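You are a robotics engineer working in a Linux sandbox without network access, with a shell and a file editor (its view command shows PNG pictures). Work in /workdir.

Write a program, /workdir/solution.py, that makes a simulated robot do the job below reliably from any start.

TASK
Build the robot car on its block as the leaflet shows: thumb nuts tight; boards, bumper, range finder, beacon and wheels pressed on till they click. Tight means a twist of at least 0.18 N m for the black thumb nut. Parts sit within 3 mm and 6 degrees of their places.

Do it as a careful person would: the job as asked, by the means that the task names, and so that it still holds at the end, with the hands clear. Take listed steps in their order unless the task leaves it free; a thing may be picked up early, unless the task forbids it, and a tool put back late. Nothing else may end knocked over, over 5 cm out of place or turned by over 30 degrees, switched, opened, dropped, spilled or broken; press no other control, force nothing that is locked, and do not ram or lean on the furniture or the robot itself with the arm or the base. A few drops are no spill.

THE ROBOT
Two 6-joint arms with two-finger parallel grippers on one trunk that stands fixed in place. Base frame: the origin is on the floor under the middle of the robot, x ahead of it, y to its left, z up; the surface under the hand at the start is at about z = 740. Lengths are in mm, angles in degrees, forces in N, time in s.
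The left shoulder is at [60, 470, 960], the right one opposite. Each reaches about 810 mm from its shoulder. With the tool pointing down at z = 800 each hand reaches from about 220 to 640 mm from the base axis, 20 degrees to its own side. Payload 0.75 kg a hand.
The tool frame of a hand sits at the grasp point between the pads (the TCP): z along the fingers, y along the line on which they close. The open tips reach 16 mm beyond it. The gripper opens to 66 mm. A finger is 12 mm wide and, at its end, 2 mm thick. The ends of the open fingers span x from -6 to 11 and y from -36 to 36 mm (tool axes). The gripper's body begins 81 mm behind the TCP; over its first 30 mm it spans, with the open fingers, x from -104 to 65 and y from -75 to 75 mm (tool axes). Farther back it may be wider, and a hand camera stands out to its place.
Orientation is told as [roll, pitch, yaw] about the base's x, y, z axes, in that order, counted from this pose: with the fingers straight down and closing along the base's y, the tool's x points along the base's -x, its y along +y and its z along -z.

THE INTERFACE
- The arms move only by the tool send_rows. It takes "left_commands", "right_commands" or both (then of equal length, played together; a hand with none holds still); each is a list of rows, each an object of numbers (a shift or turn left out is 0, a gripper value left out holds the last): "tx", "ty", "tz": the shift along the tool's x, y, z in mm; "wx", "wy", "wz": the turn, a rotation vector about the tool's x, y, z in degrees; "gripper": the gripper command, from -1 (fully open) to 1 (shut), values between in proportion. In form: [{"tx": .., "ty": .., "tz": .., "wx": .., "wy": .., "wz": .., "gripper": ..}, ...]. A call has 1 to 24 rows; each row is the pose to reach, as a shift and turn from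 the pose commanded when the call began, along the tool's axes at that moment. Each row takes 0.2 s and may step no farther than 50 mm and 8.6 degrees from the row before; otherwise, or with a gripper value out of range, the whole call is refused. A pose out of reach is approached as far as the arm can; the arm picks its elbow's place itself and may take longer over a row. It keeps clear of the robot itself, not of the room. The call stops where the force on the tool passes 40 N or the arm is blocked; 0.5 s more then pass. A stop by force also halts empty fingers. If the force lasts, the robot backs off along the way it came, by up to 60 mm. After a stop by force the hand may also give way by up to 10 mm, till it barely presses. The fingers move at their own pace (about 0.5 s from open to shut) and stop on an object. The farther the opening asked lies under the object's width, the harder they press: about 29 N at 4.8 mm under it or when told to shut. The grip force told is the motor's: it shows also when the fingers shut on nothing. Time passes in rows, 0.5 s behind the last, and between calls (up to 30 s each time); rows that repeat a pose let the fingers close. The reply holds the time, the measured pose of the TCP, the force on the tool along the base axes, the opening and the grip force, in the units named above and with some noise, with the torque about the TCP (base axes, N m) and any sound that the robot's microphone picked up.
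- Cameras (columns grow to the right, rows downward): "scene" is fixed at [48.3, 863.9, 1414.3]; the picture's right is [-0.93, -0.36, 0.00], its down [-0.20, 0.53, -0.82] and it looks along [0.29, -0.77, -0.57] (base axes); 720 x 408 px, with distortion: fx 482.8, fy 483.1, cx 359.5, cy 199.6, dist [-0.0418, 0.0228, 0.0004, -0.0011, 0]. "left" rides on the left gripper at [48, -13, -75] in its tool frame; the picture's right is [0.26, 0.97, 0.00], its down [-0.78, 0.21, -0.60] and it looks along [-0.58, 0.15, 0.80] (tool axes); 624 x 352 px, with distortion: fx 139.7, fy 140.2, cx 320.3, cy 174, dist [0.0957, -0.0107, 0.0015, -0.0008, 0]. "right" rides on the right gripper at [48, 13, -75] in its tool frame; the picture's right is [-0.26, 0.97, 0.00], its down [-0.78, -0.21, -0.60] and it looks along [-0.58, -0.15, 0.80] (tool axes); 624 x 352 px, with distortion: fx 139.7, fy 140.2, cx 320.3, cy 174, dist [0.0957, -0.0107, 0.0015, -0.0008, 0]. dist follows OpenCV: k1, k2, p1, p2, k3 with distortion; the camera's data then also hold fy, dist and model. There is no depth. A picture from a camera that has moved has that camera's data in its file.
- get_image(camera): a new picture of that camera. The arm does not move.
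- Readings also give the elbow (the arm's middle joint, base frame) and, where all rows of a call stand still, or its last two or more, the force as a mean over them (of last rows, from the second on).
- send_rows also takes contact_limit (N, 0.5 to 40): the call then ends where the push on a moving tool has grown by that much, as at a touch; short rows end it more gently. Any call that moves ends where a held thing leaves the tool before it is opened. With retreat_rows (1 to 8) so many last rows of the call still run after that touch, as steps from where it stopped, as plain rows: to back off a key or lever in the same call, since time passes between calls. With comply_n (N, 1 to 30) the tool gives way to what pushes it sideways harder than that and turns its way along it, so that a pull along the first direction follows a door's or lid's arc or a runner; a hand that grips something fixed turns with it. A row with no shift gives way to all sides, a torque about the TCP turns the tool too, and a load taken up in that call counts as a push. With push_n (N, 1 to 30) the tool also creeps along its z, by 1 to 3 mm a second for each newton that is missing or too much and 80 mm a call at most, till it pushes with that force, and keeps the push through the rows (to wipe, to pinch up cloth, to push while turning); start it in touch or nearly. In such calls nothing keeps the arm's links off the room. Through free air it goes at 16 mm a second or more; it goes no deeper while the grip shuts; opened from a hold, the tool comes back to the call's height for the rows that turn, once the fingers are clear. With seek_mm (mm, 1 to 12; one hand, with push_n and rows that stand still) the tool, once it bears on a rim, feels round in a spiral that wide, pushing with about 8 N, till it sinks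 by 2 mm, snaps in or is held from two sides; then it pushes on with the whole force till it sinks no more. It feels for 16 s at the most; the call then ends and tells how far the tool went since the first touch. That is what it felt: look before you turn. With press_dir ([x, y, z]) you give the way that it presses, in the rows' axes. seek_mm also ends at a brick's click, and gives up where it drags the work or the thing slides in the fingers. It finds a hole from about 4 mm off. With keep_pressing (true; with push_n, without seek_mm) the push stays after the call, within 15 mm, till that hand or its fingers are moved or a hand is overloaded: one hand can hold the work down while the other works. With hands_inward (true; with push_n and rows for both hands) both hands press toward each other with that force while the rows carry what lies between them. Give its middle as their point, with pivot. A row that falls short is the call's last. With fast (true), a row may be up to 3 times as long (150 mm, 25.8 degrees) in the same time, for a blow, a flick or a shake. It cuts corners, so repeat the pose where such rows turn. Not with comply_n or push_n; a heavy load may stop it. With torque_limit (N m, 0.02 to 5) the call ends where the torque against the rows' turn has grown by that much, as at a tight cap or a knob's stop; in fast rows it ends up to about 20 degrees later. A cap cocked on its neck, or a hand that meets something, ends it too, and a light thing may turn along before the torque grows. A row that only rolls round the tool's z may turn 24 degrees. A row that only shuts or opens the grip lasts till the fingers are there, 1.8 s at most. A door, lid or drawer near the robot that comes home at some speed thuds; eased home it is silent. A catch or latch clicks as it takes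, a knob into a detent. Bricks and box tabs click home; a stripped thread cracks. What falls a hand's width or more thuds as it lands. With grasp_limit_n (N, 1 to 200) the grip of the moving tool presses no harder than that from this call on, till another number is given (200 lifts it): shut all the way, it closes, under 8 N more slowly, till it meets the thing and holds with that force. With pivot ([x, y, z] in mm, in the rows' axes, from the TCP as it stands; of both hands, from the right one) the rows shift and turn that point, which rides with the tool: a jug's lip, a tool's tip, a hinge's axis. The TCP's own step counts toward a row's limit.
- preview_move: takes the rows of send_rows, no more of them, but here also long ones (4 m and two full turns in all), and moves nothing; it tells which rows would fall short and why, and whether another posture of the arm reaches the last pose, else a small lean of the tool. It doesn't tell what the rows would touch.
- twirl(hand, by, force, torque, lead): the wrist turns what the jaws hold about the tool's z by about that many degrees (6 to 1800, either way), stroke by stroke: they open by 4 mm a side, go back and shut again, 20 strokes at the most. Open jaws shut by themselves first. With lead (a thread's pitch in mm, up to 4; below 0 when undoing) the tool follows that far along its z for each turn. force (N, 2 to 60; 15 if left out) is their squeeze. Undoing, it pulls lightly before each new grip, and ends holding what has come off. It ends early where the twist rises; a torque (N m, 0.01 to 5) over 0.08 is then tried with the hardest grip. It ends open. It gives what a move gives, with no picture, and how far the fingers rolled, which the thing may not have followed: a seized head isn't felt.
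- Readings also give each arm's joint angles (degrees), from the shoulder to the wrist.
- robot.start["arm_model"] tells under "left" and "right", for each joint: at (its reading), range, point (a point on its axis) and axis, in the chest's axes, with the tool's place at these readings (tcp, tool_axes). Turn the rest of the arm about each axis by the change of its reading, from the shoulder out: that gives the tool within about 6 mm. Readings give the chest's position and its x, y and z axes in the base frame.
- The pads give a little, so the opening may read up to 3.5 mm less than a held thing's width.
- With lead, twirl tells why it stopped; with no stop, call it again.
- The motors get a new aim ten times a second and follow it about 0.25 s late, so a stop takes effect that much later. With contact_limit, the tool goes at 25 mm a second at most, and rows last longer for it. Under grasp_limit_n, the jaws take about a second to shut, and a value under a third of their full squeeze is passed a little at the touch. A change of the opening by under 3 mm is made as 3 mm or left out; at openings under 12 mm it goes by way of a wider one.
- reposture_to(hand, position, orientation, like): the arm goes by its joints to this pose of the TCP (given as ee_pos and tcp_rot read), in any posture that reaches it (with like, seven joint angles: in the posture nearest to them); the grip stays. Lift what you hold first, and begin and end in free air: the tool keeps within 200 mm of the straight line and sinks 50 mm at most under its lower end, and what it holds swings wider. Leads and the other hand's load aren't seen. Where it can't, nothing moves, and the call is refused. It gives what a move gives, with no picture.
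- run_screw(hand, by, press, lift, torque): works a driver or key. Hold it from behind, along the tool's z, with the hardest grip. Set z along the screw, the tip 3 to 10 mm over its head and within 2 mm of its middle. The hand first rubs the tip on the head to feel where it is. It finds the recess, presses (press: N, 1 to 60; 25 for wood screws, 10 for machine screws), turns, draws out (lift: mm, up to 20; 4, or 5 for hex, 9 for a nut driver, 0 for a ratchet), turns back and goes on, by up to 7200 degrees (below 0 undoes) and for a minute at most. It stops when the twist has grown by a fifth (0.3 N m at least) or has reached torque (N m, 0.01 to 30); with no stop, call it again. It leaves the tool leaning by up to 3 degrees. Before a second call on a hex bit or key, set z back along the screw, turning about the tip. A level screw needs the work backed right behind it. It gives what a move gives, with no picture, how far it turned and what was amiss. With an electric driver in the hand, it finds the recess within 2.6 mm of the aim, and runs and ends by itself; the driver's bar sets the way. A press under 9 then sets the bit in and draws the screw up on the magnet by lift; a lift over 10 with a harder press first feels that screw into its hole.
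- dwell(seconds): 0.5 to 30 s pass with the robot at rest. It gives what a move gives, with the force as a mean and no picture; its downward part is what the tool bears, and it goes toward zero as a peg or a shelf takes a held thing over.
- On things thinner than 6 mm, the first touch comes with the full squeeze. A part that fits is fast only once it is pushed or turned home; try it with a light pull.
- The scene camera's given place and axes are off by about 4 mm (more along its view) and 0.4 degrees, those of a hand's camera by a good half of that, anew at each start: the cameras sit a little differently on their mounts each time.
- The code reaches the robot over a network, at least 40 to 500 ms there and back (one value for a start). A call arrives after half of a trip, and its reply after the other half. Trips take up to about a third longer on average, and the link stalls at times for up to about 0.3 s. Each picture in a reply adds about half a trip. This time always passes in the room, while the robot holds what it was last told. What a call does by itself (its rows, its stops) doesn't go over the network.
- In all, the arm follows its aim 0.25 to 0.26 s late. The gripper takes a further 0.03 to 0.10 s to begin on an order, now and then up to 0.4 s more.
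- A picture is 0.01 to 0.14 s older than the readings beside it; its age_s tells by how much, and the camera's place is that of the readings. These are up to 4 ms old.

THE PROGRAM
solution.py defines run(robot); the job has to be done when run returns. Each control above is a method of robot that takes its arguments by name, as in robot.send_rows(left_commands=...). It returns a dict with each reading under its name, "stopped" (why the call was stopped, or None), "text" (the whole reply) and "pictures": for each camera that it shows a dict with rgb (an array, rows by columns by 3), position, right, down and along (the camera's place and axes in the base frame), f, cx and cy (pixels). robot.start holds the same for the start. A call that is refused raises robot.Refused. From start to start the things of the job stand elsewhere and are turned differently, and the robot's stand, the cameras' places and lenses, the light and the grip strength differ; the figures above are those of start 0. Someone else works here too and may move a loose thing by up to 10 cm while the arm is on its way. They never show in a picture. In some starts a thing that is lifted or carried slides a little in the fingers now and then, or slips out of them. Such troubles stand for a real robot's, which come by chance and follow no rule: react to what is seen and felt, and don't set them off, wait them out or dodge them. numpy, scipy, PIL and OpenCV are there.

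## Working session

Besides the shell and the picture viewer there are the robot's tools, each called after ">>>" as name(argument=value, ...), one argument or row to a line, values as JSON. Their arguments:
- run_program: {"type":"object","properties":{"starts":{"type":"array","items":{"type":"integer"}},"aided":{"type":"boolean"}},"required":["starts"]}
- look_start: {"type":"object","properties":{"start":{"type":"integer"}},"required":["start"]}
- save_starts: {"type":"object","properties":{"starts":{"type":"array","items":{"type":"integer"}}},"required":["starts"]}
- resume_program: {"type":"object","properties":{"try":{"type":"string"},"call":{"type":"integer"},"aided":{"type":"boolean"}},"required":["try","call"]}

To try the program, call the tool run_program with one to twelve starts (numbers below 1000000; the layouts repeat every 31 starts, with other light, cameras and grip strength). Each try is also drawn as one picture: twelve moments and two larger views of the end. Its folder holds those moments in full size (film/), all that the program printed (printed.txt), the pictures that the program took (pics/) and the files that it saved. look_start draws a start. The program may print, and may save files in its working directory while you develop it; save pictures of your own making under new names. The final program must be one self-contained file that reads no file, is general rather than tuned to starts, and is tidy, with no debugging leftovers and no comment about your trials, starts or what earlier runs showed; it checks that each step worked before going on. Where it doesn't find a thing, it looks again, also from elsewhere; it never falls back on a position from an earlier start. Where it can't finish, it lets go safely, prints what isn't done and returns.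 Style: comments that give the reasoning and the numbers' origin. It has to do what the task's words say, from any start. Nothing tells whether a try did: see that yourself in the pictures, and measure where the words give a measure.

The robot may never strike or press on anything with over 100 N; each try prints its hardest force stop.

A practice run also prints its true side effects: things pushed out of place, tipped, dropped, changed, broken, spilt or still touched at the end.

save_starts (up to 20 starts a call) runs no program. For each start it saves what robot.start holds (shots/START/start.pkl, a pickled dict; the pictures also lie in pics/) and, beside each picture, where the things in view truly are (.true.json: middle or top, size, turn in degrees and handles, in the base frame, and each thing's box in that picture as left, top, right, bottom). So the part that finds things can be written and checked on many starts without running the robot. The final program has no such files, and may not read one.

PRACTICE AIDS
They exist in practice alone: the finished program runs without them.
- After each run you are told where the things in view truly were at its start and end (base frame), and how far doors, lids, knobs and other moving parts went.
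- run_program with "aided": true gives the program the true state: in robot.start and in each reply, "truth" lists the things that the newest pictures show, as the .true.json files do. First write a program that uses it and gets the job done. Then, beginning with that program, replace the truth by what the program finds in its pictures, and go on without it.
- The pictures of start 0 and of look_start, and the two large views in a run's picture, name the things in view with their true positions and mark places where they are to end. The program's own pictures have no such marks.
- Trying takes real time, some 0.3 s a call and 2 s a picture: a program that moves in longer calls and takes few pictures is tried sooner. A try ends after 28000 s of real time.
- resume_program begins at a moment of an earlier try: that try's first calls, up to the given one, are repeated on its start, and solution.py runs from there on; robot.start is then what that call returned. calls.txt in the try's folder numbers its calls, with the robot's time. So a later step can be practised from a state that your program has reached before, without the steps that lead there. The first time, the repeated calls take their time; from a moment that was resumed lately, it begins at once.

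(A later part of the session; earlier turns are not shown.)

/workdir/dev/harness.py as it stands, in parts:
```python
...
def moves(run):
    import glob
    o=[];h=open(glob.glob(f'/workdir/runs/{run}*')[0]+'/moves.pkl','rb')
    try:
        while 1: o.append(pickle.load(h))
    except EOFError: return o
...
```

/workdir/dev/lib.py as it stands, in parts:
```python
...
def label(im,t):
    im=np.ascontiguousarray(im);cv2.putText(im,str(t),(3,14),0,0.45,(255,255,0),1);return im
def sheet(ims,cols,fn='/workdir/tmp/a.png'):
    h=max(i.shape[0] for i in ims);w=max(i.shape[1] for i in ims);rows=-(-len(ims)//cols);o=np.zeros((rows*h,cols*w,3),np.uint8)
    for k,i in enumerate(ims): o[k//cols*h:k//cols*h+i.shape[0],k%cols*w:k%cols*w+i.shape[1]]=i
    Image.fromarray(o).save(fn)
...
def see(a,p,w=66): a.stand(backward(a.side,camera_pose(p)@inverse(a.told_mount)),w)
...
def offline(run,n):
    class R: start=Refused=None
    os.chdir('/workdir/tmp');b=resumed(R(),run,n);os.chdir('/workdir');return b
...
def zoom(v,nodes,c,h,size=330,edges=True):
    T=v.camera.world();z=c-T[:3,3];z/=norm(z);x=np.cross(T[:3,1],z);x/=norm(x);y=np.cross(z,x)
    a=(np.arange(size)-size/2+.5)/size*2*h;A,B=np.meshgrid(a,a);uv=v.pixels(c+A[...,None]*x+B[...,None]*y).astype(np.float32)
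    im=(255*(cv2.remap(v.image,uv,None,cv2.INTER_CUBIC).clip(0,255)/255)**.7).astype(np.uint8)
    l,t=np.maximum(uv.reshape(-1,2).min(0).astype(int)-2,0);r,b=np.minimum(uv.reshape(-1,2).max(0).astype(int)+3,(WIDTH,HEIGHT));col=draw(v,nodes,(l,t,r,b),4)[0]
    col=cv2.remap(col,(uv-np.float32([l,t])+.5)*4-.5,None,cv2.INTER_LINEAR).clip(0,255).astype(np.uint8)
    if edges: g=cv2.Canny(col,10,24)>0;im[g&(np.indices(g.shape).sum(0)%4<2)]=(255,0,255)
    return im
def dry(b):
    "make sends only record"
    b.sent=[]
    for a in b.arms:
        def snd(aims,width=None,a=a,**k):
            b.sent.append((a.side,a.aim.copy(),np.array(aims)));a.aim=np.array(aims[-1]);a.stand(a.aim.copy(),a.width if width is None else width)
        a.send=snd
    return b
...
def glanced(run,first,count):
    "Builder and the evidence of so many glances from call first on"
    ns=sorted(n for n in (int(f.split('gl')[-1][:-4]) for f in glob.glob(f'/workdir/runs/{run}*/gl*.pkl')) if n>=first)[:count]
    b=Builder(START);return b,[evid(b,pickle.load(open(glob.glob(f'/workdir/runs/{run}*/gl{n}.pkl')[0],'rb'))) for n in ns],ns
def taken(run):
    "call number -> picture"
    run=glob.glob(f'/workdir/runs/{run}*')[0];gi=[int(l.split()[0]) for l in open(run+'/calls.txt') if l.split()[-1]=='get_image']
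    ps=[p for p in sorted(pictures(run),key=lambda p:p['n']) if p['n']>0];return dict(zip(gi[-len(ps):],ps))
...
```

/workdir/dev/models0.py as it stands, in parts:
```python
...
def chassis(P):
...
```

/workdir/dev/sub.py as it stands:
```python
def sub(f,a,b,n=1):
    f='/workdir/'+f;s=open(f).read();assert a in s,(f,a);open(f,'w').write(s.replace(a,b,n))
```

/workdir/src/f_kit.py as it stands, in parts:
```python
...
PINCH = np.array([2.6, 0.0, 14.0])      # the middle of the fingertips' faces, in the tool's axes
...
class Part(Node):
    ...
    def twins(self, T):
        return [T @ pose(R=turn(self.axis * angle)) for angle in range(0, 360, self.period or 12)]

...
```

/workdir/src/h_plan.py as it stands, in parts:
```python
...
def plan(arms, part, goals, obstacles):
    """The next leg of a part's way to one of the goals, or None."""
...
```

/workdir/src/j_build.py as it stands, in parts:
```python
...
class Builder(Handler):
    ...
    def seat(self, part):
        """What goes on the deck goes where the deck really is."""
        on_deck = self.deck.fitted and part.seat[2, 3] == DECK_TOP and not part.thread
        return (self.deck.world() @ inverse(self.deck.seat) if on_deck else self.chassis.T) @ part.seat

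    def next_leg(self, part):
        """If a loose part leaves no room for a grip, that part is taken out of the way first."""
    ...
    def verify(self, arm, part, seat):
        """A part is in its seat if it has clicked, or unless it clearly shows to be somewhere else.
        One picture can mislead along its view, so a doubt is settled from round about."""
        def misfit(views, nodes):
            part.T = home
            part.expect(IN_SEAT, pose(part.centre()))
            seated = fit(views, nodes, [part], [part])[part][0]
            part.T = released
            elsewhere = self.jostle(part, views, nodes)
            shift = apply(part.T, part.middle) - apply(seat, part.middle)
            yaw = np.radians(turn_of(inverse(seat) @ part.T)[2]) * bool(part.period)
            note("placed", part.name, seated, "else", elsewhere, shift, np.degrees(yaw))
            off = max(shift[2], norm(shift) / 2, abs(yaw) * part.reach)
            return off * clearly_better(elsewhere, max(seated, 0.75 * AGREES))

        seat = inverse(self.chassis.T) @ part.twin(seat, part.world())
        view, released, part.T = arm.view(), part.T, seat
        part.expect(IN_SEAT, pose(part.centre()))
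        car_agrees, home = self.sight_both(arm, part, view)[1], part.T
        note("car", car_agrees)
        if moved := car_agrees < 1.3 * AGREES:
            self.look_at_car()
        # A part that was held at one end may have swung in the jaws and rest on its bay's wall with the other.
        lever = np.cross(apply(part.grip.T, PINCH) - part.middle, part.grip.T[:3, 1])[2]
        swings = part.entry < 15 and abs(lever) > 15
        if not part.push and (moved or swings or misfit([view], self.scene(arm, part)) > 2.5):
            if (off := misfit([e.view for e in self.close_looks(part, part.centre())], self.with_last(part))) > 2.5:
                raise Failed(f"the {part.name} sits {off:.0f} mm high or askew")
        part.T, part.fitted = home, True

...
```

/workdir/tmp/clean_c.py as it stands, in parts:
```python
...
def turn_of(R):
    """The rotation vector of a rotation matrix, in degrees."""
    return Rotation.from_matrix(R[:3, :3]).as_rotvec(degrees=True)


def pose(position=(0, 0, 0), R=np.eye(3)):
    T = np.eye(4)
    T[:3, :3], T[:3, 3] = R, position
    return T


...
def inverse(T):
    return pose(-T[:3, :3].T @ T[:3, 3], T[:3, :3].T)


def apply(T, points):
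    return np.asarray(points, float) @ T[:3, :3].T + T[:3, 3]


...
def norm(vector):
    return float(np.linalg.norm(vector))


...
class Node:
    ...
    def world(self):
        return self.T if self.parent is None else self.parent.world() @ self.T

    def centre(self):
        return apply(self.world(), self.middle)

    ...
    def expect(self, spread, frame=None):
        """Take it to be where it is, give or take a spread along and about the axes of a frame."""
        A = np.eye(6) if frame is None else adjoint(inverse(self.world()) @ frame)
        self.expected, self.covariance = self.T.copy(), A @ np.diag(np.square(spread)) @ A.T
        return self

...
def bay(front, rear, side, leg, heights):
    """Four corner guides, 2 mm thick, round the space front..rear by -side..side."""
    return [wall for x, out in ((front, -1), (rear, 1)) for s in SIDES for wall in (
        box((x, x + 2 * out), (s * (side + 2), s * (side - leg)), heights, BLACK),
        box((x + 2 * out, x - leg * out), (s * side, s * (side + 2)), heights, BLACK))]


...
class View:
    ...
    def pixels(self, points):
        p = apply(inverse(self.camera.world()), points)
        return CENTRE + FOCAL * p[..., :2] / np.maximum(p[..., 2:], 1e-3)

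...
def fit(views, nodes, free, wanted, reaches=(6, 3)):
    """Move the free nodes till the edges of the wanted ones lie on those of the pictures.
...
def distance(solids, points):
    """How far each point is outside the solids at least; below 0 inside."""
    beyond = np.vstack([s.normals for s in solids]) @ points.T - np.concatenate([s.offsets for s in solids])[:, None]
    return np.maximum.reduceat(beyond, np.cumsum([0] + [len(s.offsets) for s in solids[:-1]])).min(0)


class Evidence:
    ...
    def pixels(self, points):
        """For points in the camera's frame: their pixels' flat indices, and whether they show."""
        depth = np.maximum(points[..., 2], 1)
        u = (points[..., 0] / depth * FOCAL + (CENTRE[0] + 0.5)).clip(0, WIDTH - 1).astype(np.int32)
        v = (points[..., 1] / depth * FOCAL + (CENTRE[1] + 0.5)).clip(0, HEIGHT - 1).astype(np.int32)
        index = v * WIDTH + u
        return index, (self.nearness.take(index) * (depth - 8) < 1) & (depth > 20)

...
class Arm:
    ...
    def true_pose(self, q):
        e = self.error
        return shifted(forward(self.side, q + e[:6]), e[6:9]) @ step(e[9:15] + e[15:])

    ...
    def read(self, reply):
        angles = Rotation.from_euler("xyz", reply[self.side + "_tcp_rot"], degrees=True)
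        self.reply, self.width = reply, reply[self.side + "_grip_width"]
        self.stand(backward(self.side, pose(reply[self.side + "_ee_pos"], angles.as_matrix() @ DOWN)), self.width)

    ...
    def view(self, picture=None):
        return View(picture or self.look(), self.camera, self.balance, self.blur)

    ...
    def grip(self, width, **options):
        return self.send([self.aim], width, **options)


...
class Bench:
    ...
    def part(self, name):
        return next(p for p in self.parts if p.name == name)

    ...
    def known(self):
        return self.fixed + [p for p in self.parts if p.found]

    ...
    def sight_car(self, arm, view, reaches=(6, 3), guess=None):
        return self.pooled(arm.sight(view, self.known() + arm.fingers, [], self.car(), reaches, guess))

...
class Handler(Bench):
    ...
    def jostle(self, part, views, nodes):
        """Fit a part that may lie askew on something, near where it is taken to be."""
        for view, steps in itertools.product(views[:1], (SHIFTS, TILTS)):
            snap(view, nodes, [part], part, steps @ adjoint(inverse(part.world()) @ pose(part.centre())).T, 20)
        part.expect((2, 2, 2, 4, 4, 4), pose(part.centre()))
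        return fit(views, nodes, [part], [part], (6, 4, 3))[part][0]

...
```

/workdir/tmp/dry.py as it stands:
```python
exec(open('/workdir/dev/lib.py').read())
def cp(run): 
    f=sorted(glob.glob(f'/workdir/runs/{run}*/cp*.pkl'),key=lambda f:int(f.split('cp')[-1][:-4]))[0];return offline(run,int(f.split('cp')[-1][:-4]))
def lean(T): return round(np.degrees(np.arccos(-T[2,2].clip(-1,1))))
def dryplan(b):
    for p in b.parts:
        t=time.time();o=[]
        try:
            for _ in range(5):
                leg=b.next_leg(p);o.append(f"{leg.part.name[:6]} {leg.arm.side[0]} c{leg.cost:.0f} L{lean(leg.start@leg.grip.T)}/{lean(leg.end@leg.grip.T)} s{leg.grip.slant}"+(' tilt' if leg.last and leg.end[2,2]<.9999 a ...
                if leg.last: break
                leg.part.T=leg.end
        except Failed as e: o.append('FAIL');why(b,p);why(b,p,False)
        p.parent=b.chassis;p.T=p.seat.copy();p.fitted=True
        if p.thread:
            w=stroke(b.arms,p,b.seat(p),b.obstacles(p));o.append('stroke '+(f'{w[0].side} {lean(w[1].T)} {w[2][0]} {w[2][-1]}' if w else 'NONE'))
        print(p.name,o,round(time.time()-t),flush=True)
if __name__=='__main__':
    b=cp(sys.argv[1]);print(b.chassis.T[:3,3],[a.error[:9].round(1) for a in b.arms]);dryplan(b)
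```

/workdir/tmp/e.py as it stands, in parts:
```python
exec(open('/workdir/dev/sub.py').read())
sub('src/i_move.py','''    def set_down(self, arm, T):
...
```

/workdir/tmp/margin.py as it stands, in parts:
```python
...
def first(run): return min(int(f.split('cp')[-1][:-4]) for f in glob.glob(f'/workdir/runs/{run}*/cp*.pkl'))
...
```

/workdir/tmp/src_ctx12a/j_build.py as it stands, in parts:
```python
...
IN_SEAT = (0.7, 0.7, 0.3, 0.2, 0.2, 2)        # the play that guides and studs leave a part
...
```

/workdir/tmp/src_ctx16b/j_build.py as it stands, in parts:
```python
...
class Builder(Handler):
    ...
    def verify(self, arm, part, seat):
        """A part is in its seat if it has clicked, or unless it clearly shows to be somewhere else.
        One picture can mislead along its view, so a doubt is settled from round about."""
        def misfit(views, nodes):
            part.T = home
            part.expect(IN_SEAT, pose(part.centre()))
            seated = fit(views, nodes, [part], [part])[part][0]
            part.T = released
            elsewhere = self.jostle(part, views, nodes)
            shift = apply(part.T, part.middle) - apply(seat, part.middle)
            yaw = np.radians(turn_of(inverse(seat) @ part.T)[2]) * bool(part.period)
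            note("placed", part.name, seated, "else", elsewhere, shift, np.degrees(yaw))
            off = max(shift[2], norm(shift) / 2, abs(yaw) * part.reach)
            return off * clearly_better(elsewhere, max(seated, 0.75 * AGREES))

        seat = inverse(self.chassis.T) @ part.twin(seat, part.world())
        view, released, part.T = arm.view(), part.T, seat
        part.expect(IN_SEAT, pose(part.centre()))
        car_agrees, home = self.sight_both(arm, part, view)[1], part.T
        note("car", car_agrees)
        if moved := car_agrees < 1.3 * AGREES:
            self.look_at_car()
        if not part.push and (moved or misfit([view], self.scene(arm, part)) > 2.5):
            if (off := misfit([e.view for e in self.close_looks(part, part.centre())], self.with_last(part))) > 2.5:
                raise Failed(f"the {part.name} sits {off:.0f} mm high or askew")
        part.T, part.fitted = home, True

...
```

View /workdir/tmp/a.png

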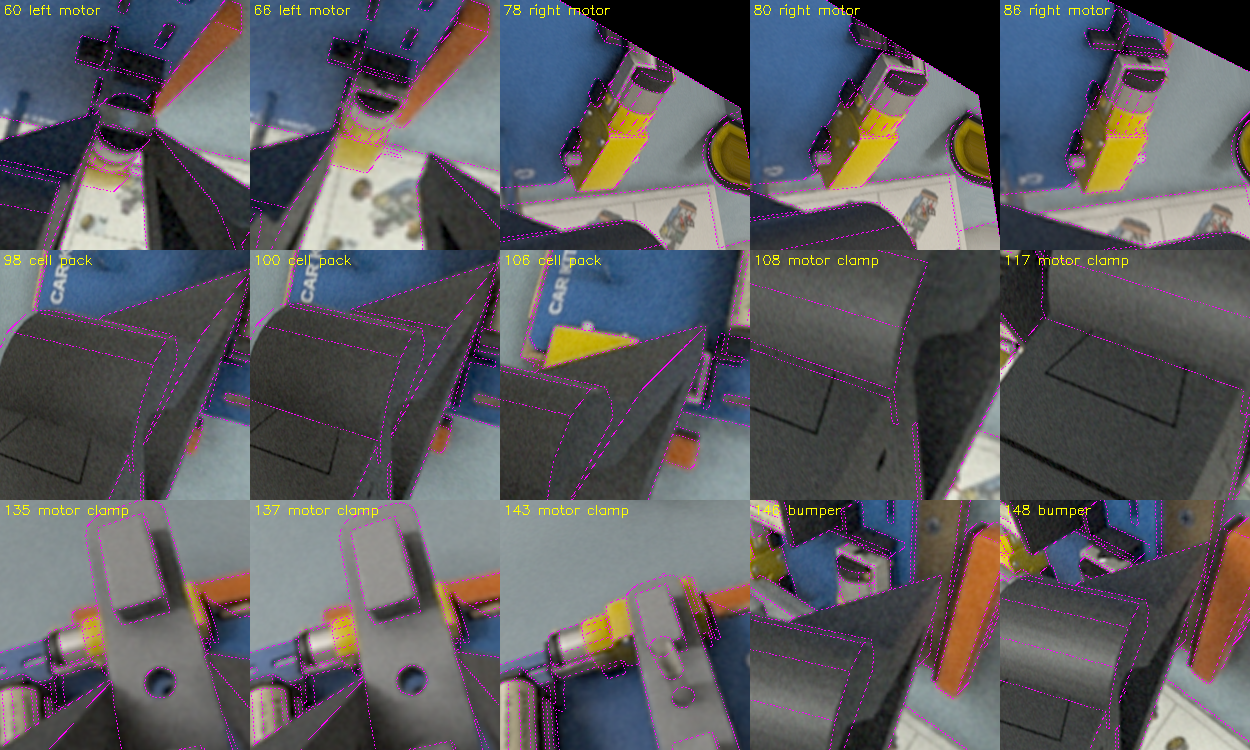

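```bash
cd /workdir && sed -n 94,106p runs/079_start30/notes.txt | cut -c1-150; sed -n '/def pick/,/def has_room/p' src/i_move.py; sed -n '/def travel/,/def look_for/p' src/i_move.py | head -70; python - <<'E'
exec(open('dev/lib.py').read())
np.set_printoptions(precision=1,suppress=True,linewidth=200)
b=offline('079_start30',143);a=[x for x in b.arms if x.side=='left'][0]
for m in moves('079_start30'):
    if 144<=m['n']<=165 and m['side']=='left':
        T=a.true_pose(m['q']);print(m['n'],len(m['aims']),apply(T,PINCH),T[:3,2].round(2),T[:3,1].round(2),'F',m['F'],m['held'],m['stopped'] and m['stopped'][:60])
p=b.part('bumper');print(p.world().round(2),p.low,p.high)
E
```

```text
leg bumper left 26.67 False lean [30, 30] [-2. 42. 13.] slant 0 ROUGH
there? bumper 0.41 else 0.41 0.11 0.00
  #146 see 0.40/147 cell  0.62 tool [-0.2 -0.2 0.0 -0.0 -0.1 -0.0] part [-0.2 -0.5 -0.0 0.0 -0.0 0.0]
  #148 see 0.36/157 cell  0.58 tool [0.1 0.4 0.2 0.0 -0.1 0.0] part [-0.0 0.2 -0.0 0.0 0.0 -0.2]
gripping bumper [-0.17 -1.09 -0.22]
width 20.70 19.82
chassis? [0.63 0.64 0.64] [-0.06  0.08  0.5   0.46 -0.49  0.28] 
chassis? [0.35 0.35 0.35] [-0.05 -0.05 -0.   -0.08 -0.02  0.05] 
examine bumper 0.83 0.57 0.05 [270.  24. 750.] [0. 0. 1.]
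examine bumper 0.84 0.57 0.05 [270.  24. 750.] [0. 0. 1.]
examine bumper 0.83 0.56 0.10 [270.  24. 750.] [0. 0. 1.]
examine bumper 0.83 0.56 0.10 [270.  24. 750.] [0. 0. 1.]
lies bumper True 1.50 [270.  24. 750.] [0. 0. 1.] 0.08
    def pick(self, arm, part, grip):
        self.go(arm, backed(part.T @ grip.T, 16))
        part.expect((1.5, 1.5, 0.3, 0.2, 0.2, 2), pose(part.centre()))
        if self.inspect(arm, part) < AGREES / 2:
            raise Failed(f"the {part.name} isn't where it was")
        arm.settle(backed(part.T @ grip.T, 16), (1, 1, 3), PINCH, 3)
        arm.settle(part.T @ grip.T, (1.2, 1.2, 1.0), PINCH, 4)
        note("gripping", part.name, arm.miss(part.T @ grip.T, PINCH))
        if norm(arm.miss(part.T @ grip.T, PINCH)) > 10:
            raise Failed(f"something keeps the hand from the {part.name}")
        if part is self.deck:                 # the tips go down on it, to get all the height of the guides
            self.go(arm, shifted(part.T @ grip.T, -Z * 3), 0.2, free=False)
        arm.grip(0)
        note("width", arm.width, grip.width)
        if not (7 if grip.rough else grip.width - 5.7) < arm.width < grip.width + 2.3:      # the pads give by 1.7
            raise Failed(f"the jaws didn't get the {part.name}")
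        lift = LIFT if part.raised() < 30 else max(LIFT, part.entry + HOVER)      # off the car, clear of its stud
        # The jaws have centred it and turned it square to themselves.
        six = step_of(inverse(arm.tool.T) @ part.T @ grip.T) * (1, 0, 1, 0, 1, 0)
        part.T, part.parent, part.grip, arm.held = step(six) @ inverse(grip.shut), arm.tool, grip, part
        self.draw_out(arm, Z * lift)
        self.watch(arm)

    def draw_out(self, arm, by, pace=0.4):
        """A hand that stays a centimetre short has the part caught on something, and mustn't carry it off."""
        goal = arm.true_pose(np.clip(arm.joints(shifted(arm.tool.T, by)), *LIMITS))
        self.go(arm, goal, pace)
        note("short by", arm.miss(goal)) if norm(arm.miss(goal)) > 3 else None
        if arm.miss(goal) @ by > 10 * norm(by):
            raise Failed(f"the {arm.held.name} is caught")

    def holding(self, arm, T):
        """The tool's pose at which the held part has the pose T."""
        return T @ inverse(arm.held.T)

    def has_room(self, arm, T):
    def travel(self, arm, goal, width=None):
        """Go to a pose by a low arc that keeps clear."""
        points, obstacles = hand_points(max(arm.width, width or 0))[0][::2], self.obstacles(arm.held)
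        if arm.held:
            points = np.vstack([points, apply(arm.held.T, np.vstack([arm.held.corners, arm.held.skin[0]]))])

        def room(q):
            among_things = clearance(obstacles, apply(arm.true_pose(q), points), 0.0, ROOM)
            return min(among_things, arm.over_platform(q, points) + 8)

        def lack(q):
            """The share of the room that is missing; near the ends little more is wanted than they have."""
            wanted = min([ROOM] + [has - 2 + 0.15 * norm(arm.true_pose(q)[:3, 3] - place) for place, has in ends])
            return (wanted - room(q)) / (max(wanted, 0) + 4)

        ends = [(T[:3, 3], room(arm.joints(T))) for T in (arm.tool.T, goal)]
        best, order = (np.inf, None), list(range(ARC_STEPS))
        for up in RAISES:
            for height, path in arcs(arm, goal, up):
                cost = height / 1200            # a tenth of the room is worth 120 mm of height
                for k in order:
                    if (cost := max(cost, height / 1200 + lack(path[k]))) >= best[0]:
                        order.sort(key=lambda other: abs(other - k))      # the next arc may well fail there too
                        break
                best = min(best, (cost, path), key=lambda b: b[0])
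            if (missing := max(map(lack, best[1]))) < 0.15:
                break
        note("travel", arm.side, missing, room(max(best[1], key=lack)), up[2], arm.tool.T[:3, 3].round(), goal[:3, 3].round()) if missing > 0.15 or up[2] < 0 else None
        if missing > 0.85:                      # that is all of ROOM
            raise Failed(f"the {arm.side} arm has no clear way")
        self.check(arm, arm.follow(best[1], width=width))

    def check(self, arm, stopped):
        if arm.held and arm.width < 5:
            raise Failed(f"the {arm.held.name} fell out of the jaws")
        if stopped:
            raise Failed(f"the {arm.side} arm was stopped ({stopped})")

    def go(self, arm, goal, pace=0.4, free=True):
        self.check(arm, arm.follow(arm.line(goal), pace, free=free))

    # Looking.

    def scene(self, arm, part):
        return self.with_last(part) + arm.fingers

    def sight_both(self, arm, part, view, reaches=(6, 3)):
        """Fit the tool and this part to a picture. Returns how well the part agrees, and the car."""
        wanted = [node for node in self.car() + [self.studs] if node is not part] + [part]
        before, was = arm.tool.T, part.T  # dev
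        agreement = arm.sight(view, self.scene(arm, part), [part], wanted, reaches)
        debug(self, arm, view, self.scene(arm, part), part, agreement, before, was)
        return agreement[part][0], self.pooled(agreement)

    def inspect(self, arm, part, reaches=(6, 3), view=None):
        return self.sight_both(arm, part, view or arm.view(), reaches)[0]

    def jostle(self, part, views, nodes):
        """Fit a part that may lie askew on something, near where it is taken to be."""
        for view, steps in itertools.product(views[:1], (SHIFTS, TILTS)):
            snap(view, nodes, [part], part, steps @ adjoint(inverse(part.world()) @ pose(part.centre())).T, 20)
        part.expect((2, 2, 2, 4, 4, 4), pose(part.centre()))
        return fit(views, nodes, [part], [part], (6, 4, 3))[part][0]

    def around(self, place, radius, pitch=4):
        cells = lattice((-radius, radius), (-radius, radius), pitch)
        return cells[np.linalg.norm(cells, axis=1) <= radius] + (*place[:2], 0)

    def still_there(self, arm, part, view):
        """Whether no other place near by suits the part clearly better than the one remembered."""
145 24 [520.2  44.  791.9] [ 0.2 -0.5 -0.9] [ 0.1  0.9 -0.5] F [-14.3, 11.6, 2.6] None None
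147 7 [524.7  33.3 765.8] [ 0.2 -0.5 -0.9] [ 0.1  0.9 -0.5] F [-14.0, 11.2, 4.0] None None
149 2 [524.5  32.8 766. ] [ 0.2 -0.5 -0.9] [ 0.1  0.9 -0.5] F [-6.0, 4.9, 0.9] None None
150 2 [523.9  31.9 767.2] [ 0.2 -0.5 -0.9] [ 0.1  0.9 -0.5] F [-14.1, 10.0, 3.4] None None
151 6 [527.2  25.2 753.5] [ 0.2 -0.5 -0.9] [ 0.1  0.9 -0.5] F [-10.4, 8.7, 3.6] None None
152 1 [526.9  24.6 753.6] [ 0.2 -0.5 -0.9] [ 0.1  0.9 -0.5] F [-4.6, 4.1, 2.7] None None
153 5 [526.2  25.2 774.3] [ 0.2 -0.5 -0.9] [ 0.1  0.9 -0.5] F [15.2, -11.6, -8.9] bumper None
154 22 [251.5  -8.6 774.4] [-0.2 -0.5 -0.9] [ 0.7  0.6 -0.5] F [-7.7, 10.0, 3.7] bumper None
155 7 [253.   -9.1 753.8] [-0.2 -0.5 -0.9] [ 0.7  0.6 -0.5] F [-3.2, 6.4, 4.6] bumper None
156 2 [252.2  -8.6 754.1] [-0.2 -0.5 -0.9] [ 0.7  0.6 -0.5] F [-3.4, 3.9, -2.8] bumper None
157 1 [252.3  -8.8 754.4] [-0.2 -0.5 -0.9] [ 0.7  0.6 -0.5] F [0.2, 0.3, -2.2] None None
158 8 [263.3  11.3 794.1] [-0.2 -0.5 -0.9] [ 0.7  0.6 -0.5] F [7.0, -11.2, -8.1] None None
159 19 [279.  470.1 984.7] [ 0.  0. -1.] [0. 1. 0.] F [8.6, -1.1, 1.3] None None
[[  0.1  -1.    0.  569.7]
 [  1.    0.1  -0.   22.4]
 [  0.    0.    1.  740.1]
 [  0.    0.    0.    1. ]] [-10.8 -49.9   0. ] [ 7.  49.9 19.8]
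```

```bash
cd /workdir && ls runs/079_start30 | grep -E "^gl(1[5-9]|2[0-4])[0-9]\.pkl" | tr '\n' ' '; python - <<'E'
exec(open('dev/lib.py').read())
b,ev,ns=glanced('079_start30',159,12)
m=b.part('left motor');c=apply(b.chassis.T@m.seat,m.middle);ims=[]
for e,n in zip(ev,ns):
    v=e.view;uv=v.pixels(c[None])[0];d=norm(c-v.camera.world()[:3,3])
    m.T=m.seat.copy();m.expect(IN_SEAT,pose(m.centre()));nodes=b.known();s=fit([v],nodes,[m],[m])[m][0];m.T=m.seat.copy();el=b.jostle(m,[v],nodes)
    print(n,uv.round(),round(d),round(s,2),round(el,2),(apply(m.T,m.middle)-apply(m.seat,m.middle)).round(1),turn_of(inverse(m.seat)@m.T).round(1));m.T=m.seat.copy()
    if d<330: ims.append(label(zoom(v,nodes,c,60,300,True),n))
sheet(ims[:8],4)
E
sed -n '/def next_leg/,/def install/p;/def refit/,/def recover/p;/def review/,/def rest/p' src/j_build.py; sed -n '/^def askew/,/^def stroke/p' src/h_plan.py
```

```text
    def next_leg(self, part):
        """If a loose part leaves no room for a grip, that part is taken out of the way first."""
        seats, obstacles = part.twins(self.seat(part)), self.obstacles(part)
        loose = [p for p in self.parts if p in obstacles and not p.fitted]
        for goals in (seats, [T for seat in seats for T in tilted(seat, MOST_TILT)]):
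            if leg := plan(self.arms, part, goals, obstacles):
                return leg
            if wish := plan(self.arms, part, goals, [node for node in obstacles if node not in loose]):
                for other in loose:
                    if np.isinf(crowding(part, wish.start, wish.grip, False, [other])):
                        if leg := plan(self.arms, other, [], self.obstacles(other)):
                            return leg
        raise Failed(f"no hand has the reach and the room for the {part.name}")

    def install(self, part):
    def refit(self):
        """Fit anew what has popped out of its catch, up to three times."""
        for part in self.done * 3:
            if part.push and not part.clicked:
                print(f"Trouble: the {part.name} has come loose.")
                part.fitted = part.found = False
                self.install(part)

    def recover(self, part):
    def review(self):
        """Look at both ends of the finished car from both sides. Returns the outer parts that never show."""
        outside = [part for part in self.parts if part.seat[2, 3] > 30 or "wheel" in part.name]
        best = dict.fromkeys(outside, 0.0)
        for arm, end in itertools.product(self.arms, (-90, 40)):
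            self.use(arm)
            for T in itertools.islice(self.viewpoints(arm, self.deck.centre() + X * end, 150, (0, 30, -30), 35), 1):
                self.travel(arm, T, FULLY_OPEN)
                seen = arm.sight(arm.view(), self.known() + arm.fingers, [], self.car())
                best = {part: max(best[part], seen[part][0]) for part in outside}
        note("review", {part.name: round(agreement, 2) for part, agreement in best.items()})
        return [part for part in outside if best[part] < 1.5 * AGREES]

    def build(self):
        self.find_all(self.survey())
        self.round_up(self.parts)
        checkpoint(self, "found")  # dev
        self.assemble()  # dev

    def assemble(self):  # dev
        for part in self.parts:
            if part.fitted: continue  # dev
            if part is self.deck:
                self.reseat()
                self.straighten(self.part("motor clamp"))
            self.install(part)
            if part.thread:
                self.tighten(part)
            self.done.append(part)
            self.refit()
            checkpoint(self, part.name)  # dev
        self.reseat()
        for part in self.review():
            self.done.remove(part)

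    def rest(self):
def askew(part, tips=(0,)):
    """The level grips, turned about the vertical: with them the tool can lean toward a far part that
    lies across its way. Tipped along their closing line, they lean away from what stands close by."""
    up, grips = part.world()[2, :3], []
    for grip, yaw, tip in itertools.product(part.grips, (0, 15, -15, 30, -30, 45, -45), tips):
        width = (grip.width + 10 * np.sin(np.radians(abs(yaw)))) / np.cos(np.radians(yaw))      # a tip is 10 wide
        level = abs(grip.T[:3, 1] @ up) < 0.05 and grip.T[:3, 2] @ up < -0.4
        if level and width < FULLY_OPEN - 3 and (abs(yaw) < 20 if tip else yaw):
            pinch, R = pose(apply(grip.T, PINCH)), turn(up * yaw) @ turn(np.cross(up, grip.T[:3, 1]) * tip)
            grips.append(Grip(pinch @ pose(R=R) @ inverse(pinch) @ grip.T, width / np.cos(np.radians(tip)),
                              9 if tip else 12, grip.cost + 3 + (abs(yaw) + abs(tip)) / 10, rough=True))
    return grips


def free_poses(part, rests, obstacles):
    """Poses on the table with room round the part and its grip near both arms: for each of these
    rests and each yaw the best three."""
    free = np.uint8(relief(obstacles) == 0)
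    free[:TABLE_AREA[0][0] - MAP_CORNER[0]] = 0
    room = cv2.distanceTransform(free, cv2.DIST_L2, 3)
    places, poses = lattice((230, 470), (-210, 210), 10), []
    for R in rests:
        for yaw in range(0, 360, 15):
            T = part.resting(turn(Z * yaw) @ R)
            T = shifted(T, -apply(T @ part.grips[0].T, PINCH) * (1, 1, 0))
            least = room[on_map(places[:, None] + apply(T, np.vstack([part.skin[0], part.corners[::3]])))].min(1)
            far = np.linalg.norm(places - (310, 0, 0), axis=1)      # there both hands can stand upright
            worth = np.where(least > 8, np.minimum(least, 40) - 0.15 * far, -np.inf)
            for _ in range(3):
                if np.isfinite(worth.max()):
                    poses.append(shifted(T, places[worth.argmax()]))
                    worth[np.linalg.norm(places - places[worth.argmax()], axis=1) < 50] = -np.inf
    return poses


def plan(arms, part, goals, obstacles):
    """The next leg of a part's way to one of the goals, or None."""
    leg = cheapest(arms, part, part.grips, [], goals, obstacles) if goals else None
    if leg is not None and leg.cost < 3 * LEG_RISK + 0.5:        # two legs cost that much at best
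        return leg
    # It is set down as it lies now, or upright; only if that doesn't do, on any face.
    now = part.nearest_rest()[0]
    usual = [now] + [np.eye(3)] * int(now[2, 2] < 0.7 and part.axis[2])
    for choice, tips in ((usual, [0]), (usual, (18, -18, 28, -28)), ([now] + part.rests, [0])):
        stops = free_poses(part, choice, obstacles)
        if leg := cheapest(arms, part, part.grips + askew(part, tips), stops, goals, obstacles):
            break
    return leg


def stroke(arms, nut, seat, obstacles, most=3.2, least=1.0):Traceback (most recent call last):
  File "<stdin>", line 9, in <module>
  File "<string>", line 11, in sheet
ValueError: max() iterable argument is empty
```

View /workdir/tmp/a.png

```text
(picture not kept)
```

```bash
cd /workdir && python - <<'E'
exec(open('dev/lib.py').read())
P_=taken('079_start30');b=offline('079_start30',143)
m=b.part('left motor');c=apply(b.chassis.T@m.seat,m.middle);ims=[]
for n in sorted(P_):
    if not 153<=n<=352: continue
    p=P_[n];a=[x for x in b.arms if x.side==p['side']][0];see(a,p);v=a.view(p)
    uv=v.pixels(c[None])[0];T=v.camera.world();d=norm(c-T[:3,3])
    if 30<uv[0]<590 and 15<uv[1]<230 and d<250 and (c-T[:3,3])@T[:3,2]>0:
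        b.sight_car(a,v,(5,3));ims.append(label(zoom(v,b.known()+a.fingers,c,55,250,True),n))
    if len(ims)>=15: break
print(len(ims));sheet(ims,5)
E
```

```text
8
```

View /workdir/tmp/a.png

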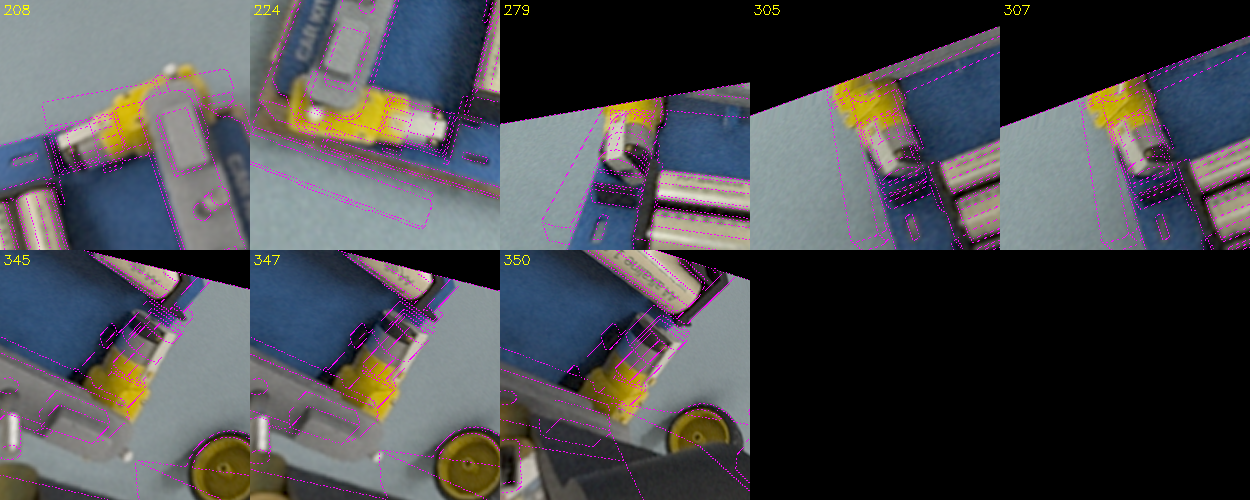

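```bash
cd /workdir && python - <<'E'
exec(open('dev/sub.py').read())
sub('src/j_build.py','''        # A part that was held at one end may have swung in the jaws and rest on its bay's wall with the other.
        lever = np.cross(apply(part.grip.T, PINCH) - part.middle, part.grip.T[:3, 1])[2]
        swings = part.entry < 15 and abs(lever) > 15
        if not part.push and (moved or swings or misfit''','''        if not part.push and (moved or misfit''')
sub('src/j_build.py','''        """If a loose part leaves no room for a grip, that part is taken out of the way first."""
        seats, obstacles = part.twins(self.seat(part)), self.obstacles(part)
        loose = [p for p in self.parts if p in obstacles and not p.fitted]
''','''        """If a loose part leaves no room for a grip, that part is taken out of the way first. So is one
        that lies under a motor's shaft: lifted later, it would roll the motor out of its bay."""
        seats, obstacles = part.twins(self.seat(part)), self.obstacles(part)
        loose = [p for p in self.parts if p in obstacles and not p.fitted]
        for other in loose if part.name.endswith("motor") else []:
            rising = np.vstack([apply(other.world(), other.skin[0]) + Z * up for up in range(0, 60, 10)])
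            if distance(part.solids, apply(inverse(seats[0]), rising)).min() < 10:
                if leg := plan(self.arms, other, [], self.obstacles(other)):
                    return leg
''')
E
python dev/build.py tmp/full.py; python - <<'E'
exec(open('tmp/dry.py').read().split("if __name__")[0])
for d in sorted(glob.glob('runs/0[67]*')):
    if not glob.glob(d+'/cp*.pkl'): continue
    try: b=cp(os.path.basename(d))
    except Exception as e: print(d,'x');continue
    o=[]
    for part in b.parts[:2]:
        for other in b.parts:
            if other is part or other.fitted: continue
            r=np.vstack([apply(other.world(), other.skin[0]) + Z * up for up in range(0, 60, 10)])
            o.append((round(distance(part.solids, apply(inverse(b.seat(part)), r)).min(),1),other.name))
    if min(o)[0]<22: print(os.path.basename(d),min(o))
b=cp('079_start30');l=b.next_leg(b.parts[0]);print(l.part.name,l.arm.side,l.cost,lean(l.start@l.grip.T),apply(l.grip.T,PINCH),l.grip.rough,l.end[:3,3])
E
```

```text
2878 lines
061_start37 (np.float64(13.4), 'bumper')
062_start37 (np.float64(13.4), 'bumper')
063_start37 (np.float64(13.5), 'bumper')
063_start68 (np.float64(13.6), 'bumper')
064_start37 (np.float64(13.4), 'bumper')
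064_start99 (np.float64(13.4), 'bumper')
065_start37 (np.float64(13.4), 'bumper')
066_start37 (np.float64(13.5), 'bumper')
066_start41 (np.float64(14.7), 'long spacer')
067_start44 (np.float64(13.9), 'long spacer')
067_start68 (np.float64(13.6), 'bumper')
069_start64 (np.float64(20.8), 'beacon')
069_start65 (np.float64(10.1), 'front nut')
070_start64 (np.float64(20.6), 'beacon')
070_start65 (np.float64(10.4), 'front nut')
071_start72 (np.float64(14.7), 'long spacer')
072_start75 (np.float64(14.0), 'long spacer')
073_start130 (np.float64(13.6), 'bumper')
078_start30 (np.float64(0.6), 'bumper')
079_start30 (np.float64(0.7), 'bumper')
bumper left 21.53193724381474 30 [-2. 42. 13.] True [261.97  30.36 740.  ]
```

```bash
cd /workdir && sed -i 's/rising)).min() < 10:/rising)).min() < 7:/' src/j_build.py && python dev/build.py tmp/full.py
```

```text
2878 lines
```

>>> run_program(
  starts=[24,30],
)

```text
start 24: the program ran to its end; ended at 1928 s after 817 calls; force stops 2, the hardest at 40 N; side effects: none; picture: runs/080_start24/film.png
truly, at the start (base frame, mm): drive motor middle [626.0, 95.0, 751.0], turned -171.0 degrees; drive motor middle [619.0, -99.0, 751.0], turned 13.0 degrees; motor clamp middle [387.0, 177.0, 749.0], turned 114.0 degrees; cell pack middle [270.0, 67.0, 755.0], turned -73.0 degrees; short spacer middle [544.0, 272.0, 746.0], turned -90.0 degrees; long spacer middle [554.0, -88.0, 760.0], turned -109.0 degrees; car deck middle [564.0, -387.0, 771.0], turned -78.0 degrees; purple battery middle [258.0, 276.0, 763.0], turned 75.0 degrees; kit wheel middle [641.0, 214.0, 773.0], turned 90.0 degrees; kit wheel middle [635.0, -192.0, 773.0], turned 73.0 degrees; driver board middle [596.0, 303.0, 755.0], turned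 -107.0 degrees; bumper middle [540.0, 175.0, 750.0], turned -43.0 degrees; black thumb nut middle [543.0, -143.0, 747.0], turned 44.0 degrees; black thumb nut middle [331.0, -157.0, 747.0], turned 76.0 degrees; kit breadboard middle [363.0, 63.0, 745.0], turned -112.0 degrees; controller board middle [507.0, -249.0, 750.0], turned 136.0 degrees
truly, at the end (base frame, mm): drive motor middle [663.0, 64.0, 800.0], turned -166.0 degrees; drive motor middle [671.0, -27.0, 798.0], turned 14.0 degrees; motor clamp middle [682.0, 20.0, 816.0], turned 96.0 degrees; cell pack middle [615.0, 14.0, 795.0], turned -85.0 degrees; car deck middle [604.0, 12.0, 829.0], turned -85.0 degrees; purple battery middle [258.0, 276.0, 763.0], turned 75.0 degrees; kit wheel middle [641.0, 214.0, 773.0], turned 90.0 degrees; kit wheel middle [635.0, -192.0, 773.0], turned 73.0 degrees; driver board middle [570.0, 10.0, 788.0], turned -85.0 degrees; bumper middle [509.0, 4.0, 773.0], turned -86.0 degrees; black thumb nut middle [531.0, 6.0, 818.0], turned -6.0 degrees; black thumb nut middle [678.0, 19.0, 845.0], turned 170.0 degrees; kit breadboard middle [363.0, 63.0, 745.0], turned -112.0 degrees; controller board middle [507.0, -249.0, 750.0], turned 136.0 degrees; range finder middle [476.0, -151.0, 749.0], turned -97.0 degrees; beacon middle [389.0, -146.0, 749.0], turned -71.0 degrees
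The front nut took a twist of 0.40 N m.
Trouble: the jaws missed the rear nut.
Trouble: the jaws missed the rear nut.
Trouble: the car isn't where it was.
Trouble: the car isn't where it was.
Trouble: the car isn't where it was.
Trouble: the car isn't where it was.
Trouble: the car isn't where it was.
Trouble: the car isn't where it was.
Stopped: the rear nut isn't tight.
Not done: rear nut, controller board, breadboard, battery, beacon, range finder, left wheel, right wheel.

start 30: the program ran to its end; ended at 2173 s after 926 calls; force stops 0; side effects: none; picture: runs/080_start30/film.png
truly, at the start (base frame, mm): drive motor middle [620.0, 71.0, 751.0], turned 164.0 degrees; drive motor middle [646.0, -158.0, 751.0], turned 27.0 degrees; motor clamp middle [464.0, 80.0, 749.0], turned -2.0 degrees; cell pack middle [279.0, 199.0, 755.0], turned 42.0 degrees; short spacer middle [439.0, 287.0, 746.0], turned -21.0 degrees; long spacer middle [360.0, 165.0, 760.0], turned -26.0 degrees; car deck middle [433.0, -454.0, 771.0], turned -72.0 degrees; purple battery middle [525.0, 411.0, 763.0], turned 88.0 degrees; kit wheel middle [616.0, 147.0, 773.0], turned 76.0 degrees; kit wheel middle [505.0, -273.0, 773.0], turned 107.0 degrees; driver board middle [555.0, 220.0, 755.0], turned -41.0 degrees; bumper middle [586.0, 17.0, 750.0], turned -4.0 degrees; black thumb nut middle [363.0, 68.0, 747.0], turned 56.0 degrees; black thumb nut middle [335.0, 8.0, 747.0], turned -97.0 degrees; kit breadboard middle [265.0, -185.0, 745.0], turned 14.0 degrees; controller board middle [455.0, -178.0, 750.0], turned -68.0 degrees
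truly, at the end (base frame, mm): drive motor middle [570.0, -4.0, 795.0], turned 19.0 degrees; drive motor middle [570.0, -95.0, 795.0], turned 162.0 degrees; motor clamp middle [587.0, -50.0, 809.0], turned 90.0 degrees; cell pack middle [518.0, -49.0, 799.0], turned 90.0 degrees; car deck middle [512.0, -49.0, 834.0], turned -90.0 degrees; purple battery middle [613.0, -49.0, 850.0], turned -90.0 degrees; kit wheel middle [592.0, 20.0, 795.0], turned -180.0 degrees; kit wheel middle [592.0, -119.0, 795.0], turned 1.0 degrees; bumper middle [409.0, -49.0, 794.0], turned -90.0 degrees; black thumb nut middle [588.0, -49.0, 834.0], turned -94.0 degrees; black thumb nut middle [438.0, -49.0, 835.0], turned 140.0 degrees; kit breadboard middle [477.0, -49.0, 832.0], turned -90.0 degrees; controller board middle [540.0, -50.0, 837.0], turned -90.0 degrees; range finder middle [408.0, -50.0, 842.0], turned -90.0 degrees; beacon middle [438.0, -80.0, 844.0], turned -88.0 degrees; car chassis middle [513.0, -49.0, 802.0], turned -90.0 degrees
The front nut took a twist of 0.32 N m.
The rear nut took a twist of 0.30 N m.
The car is built.
```

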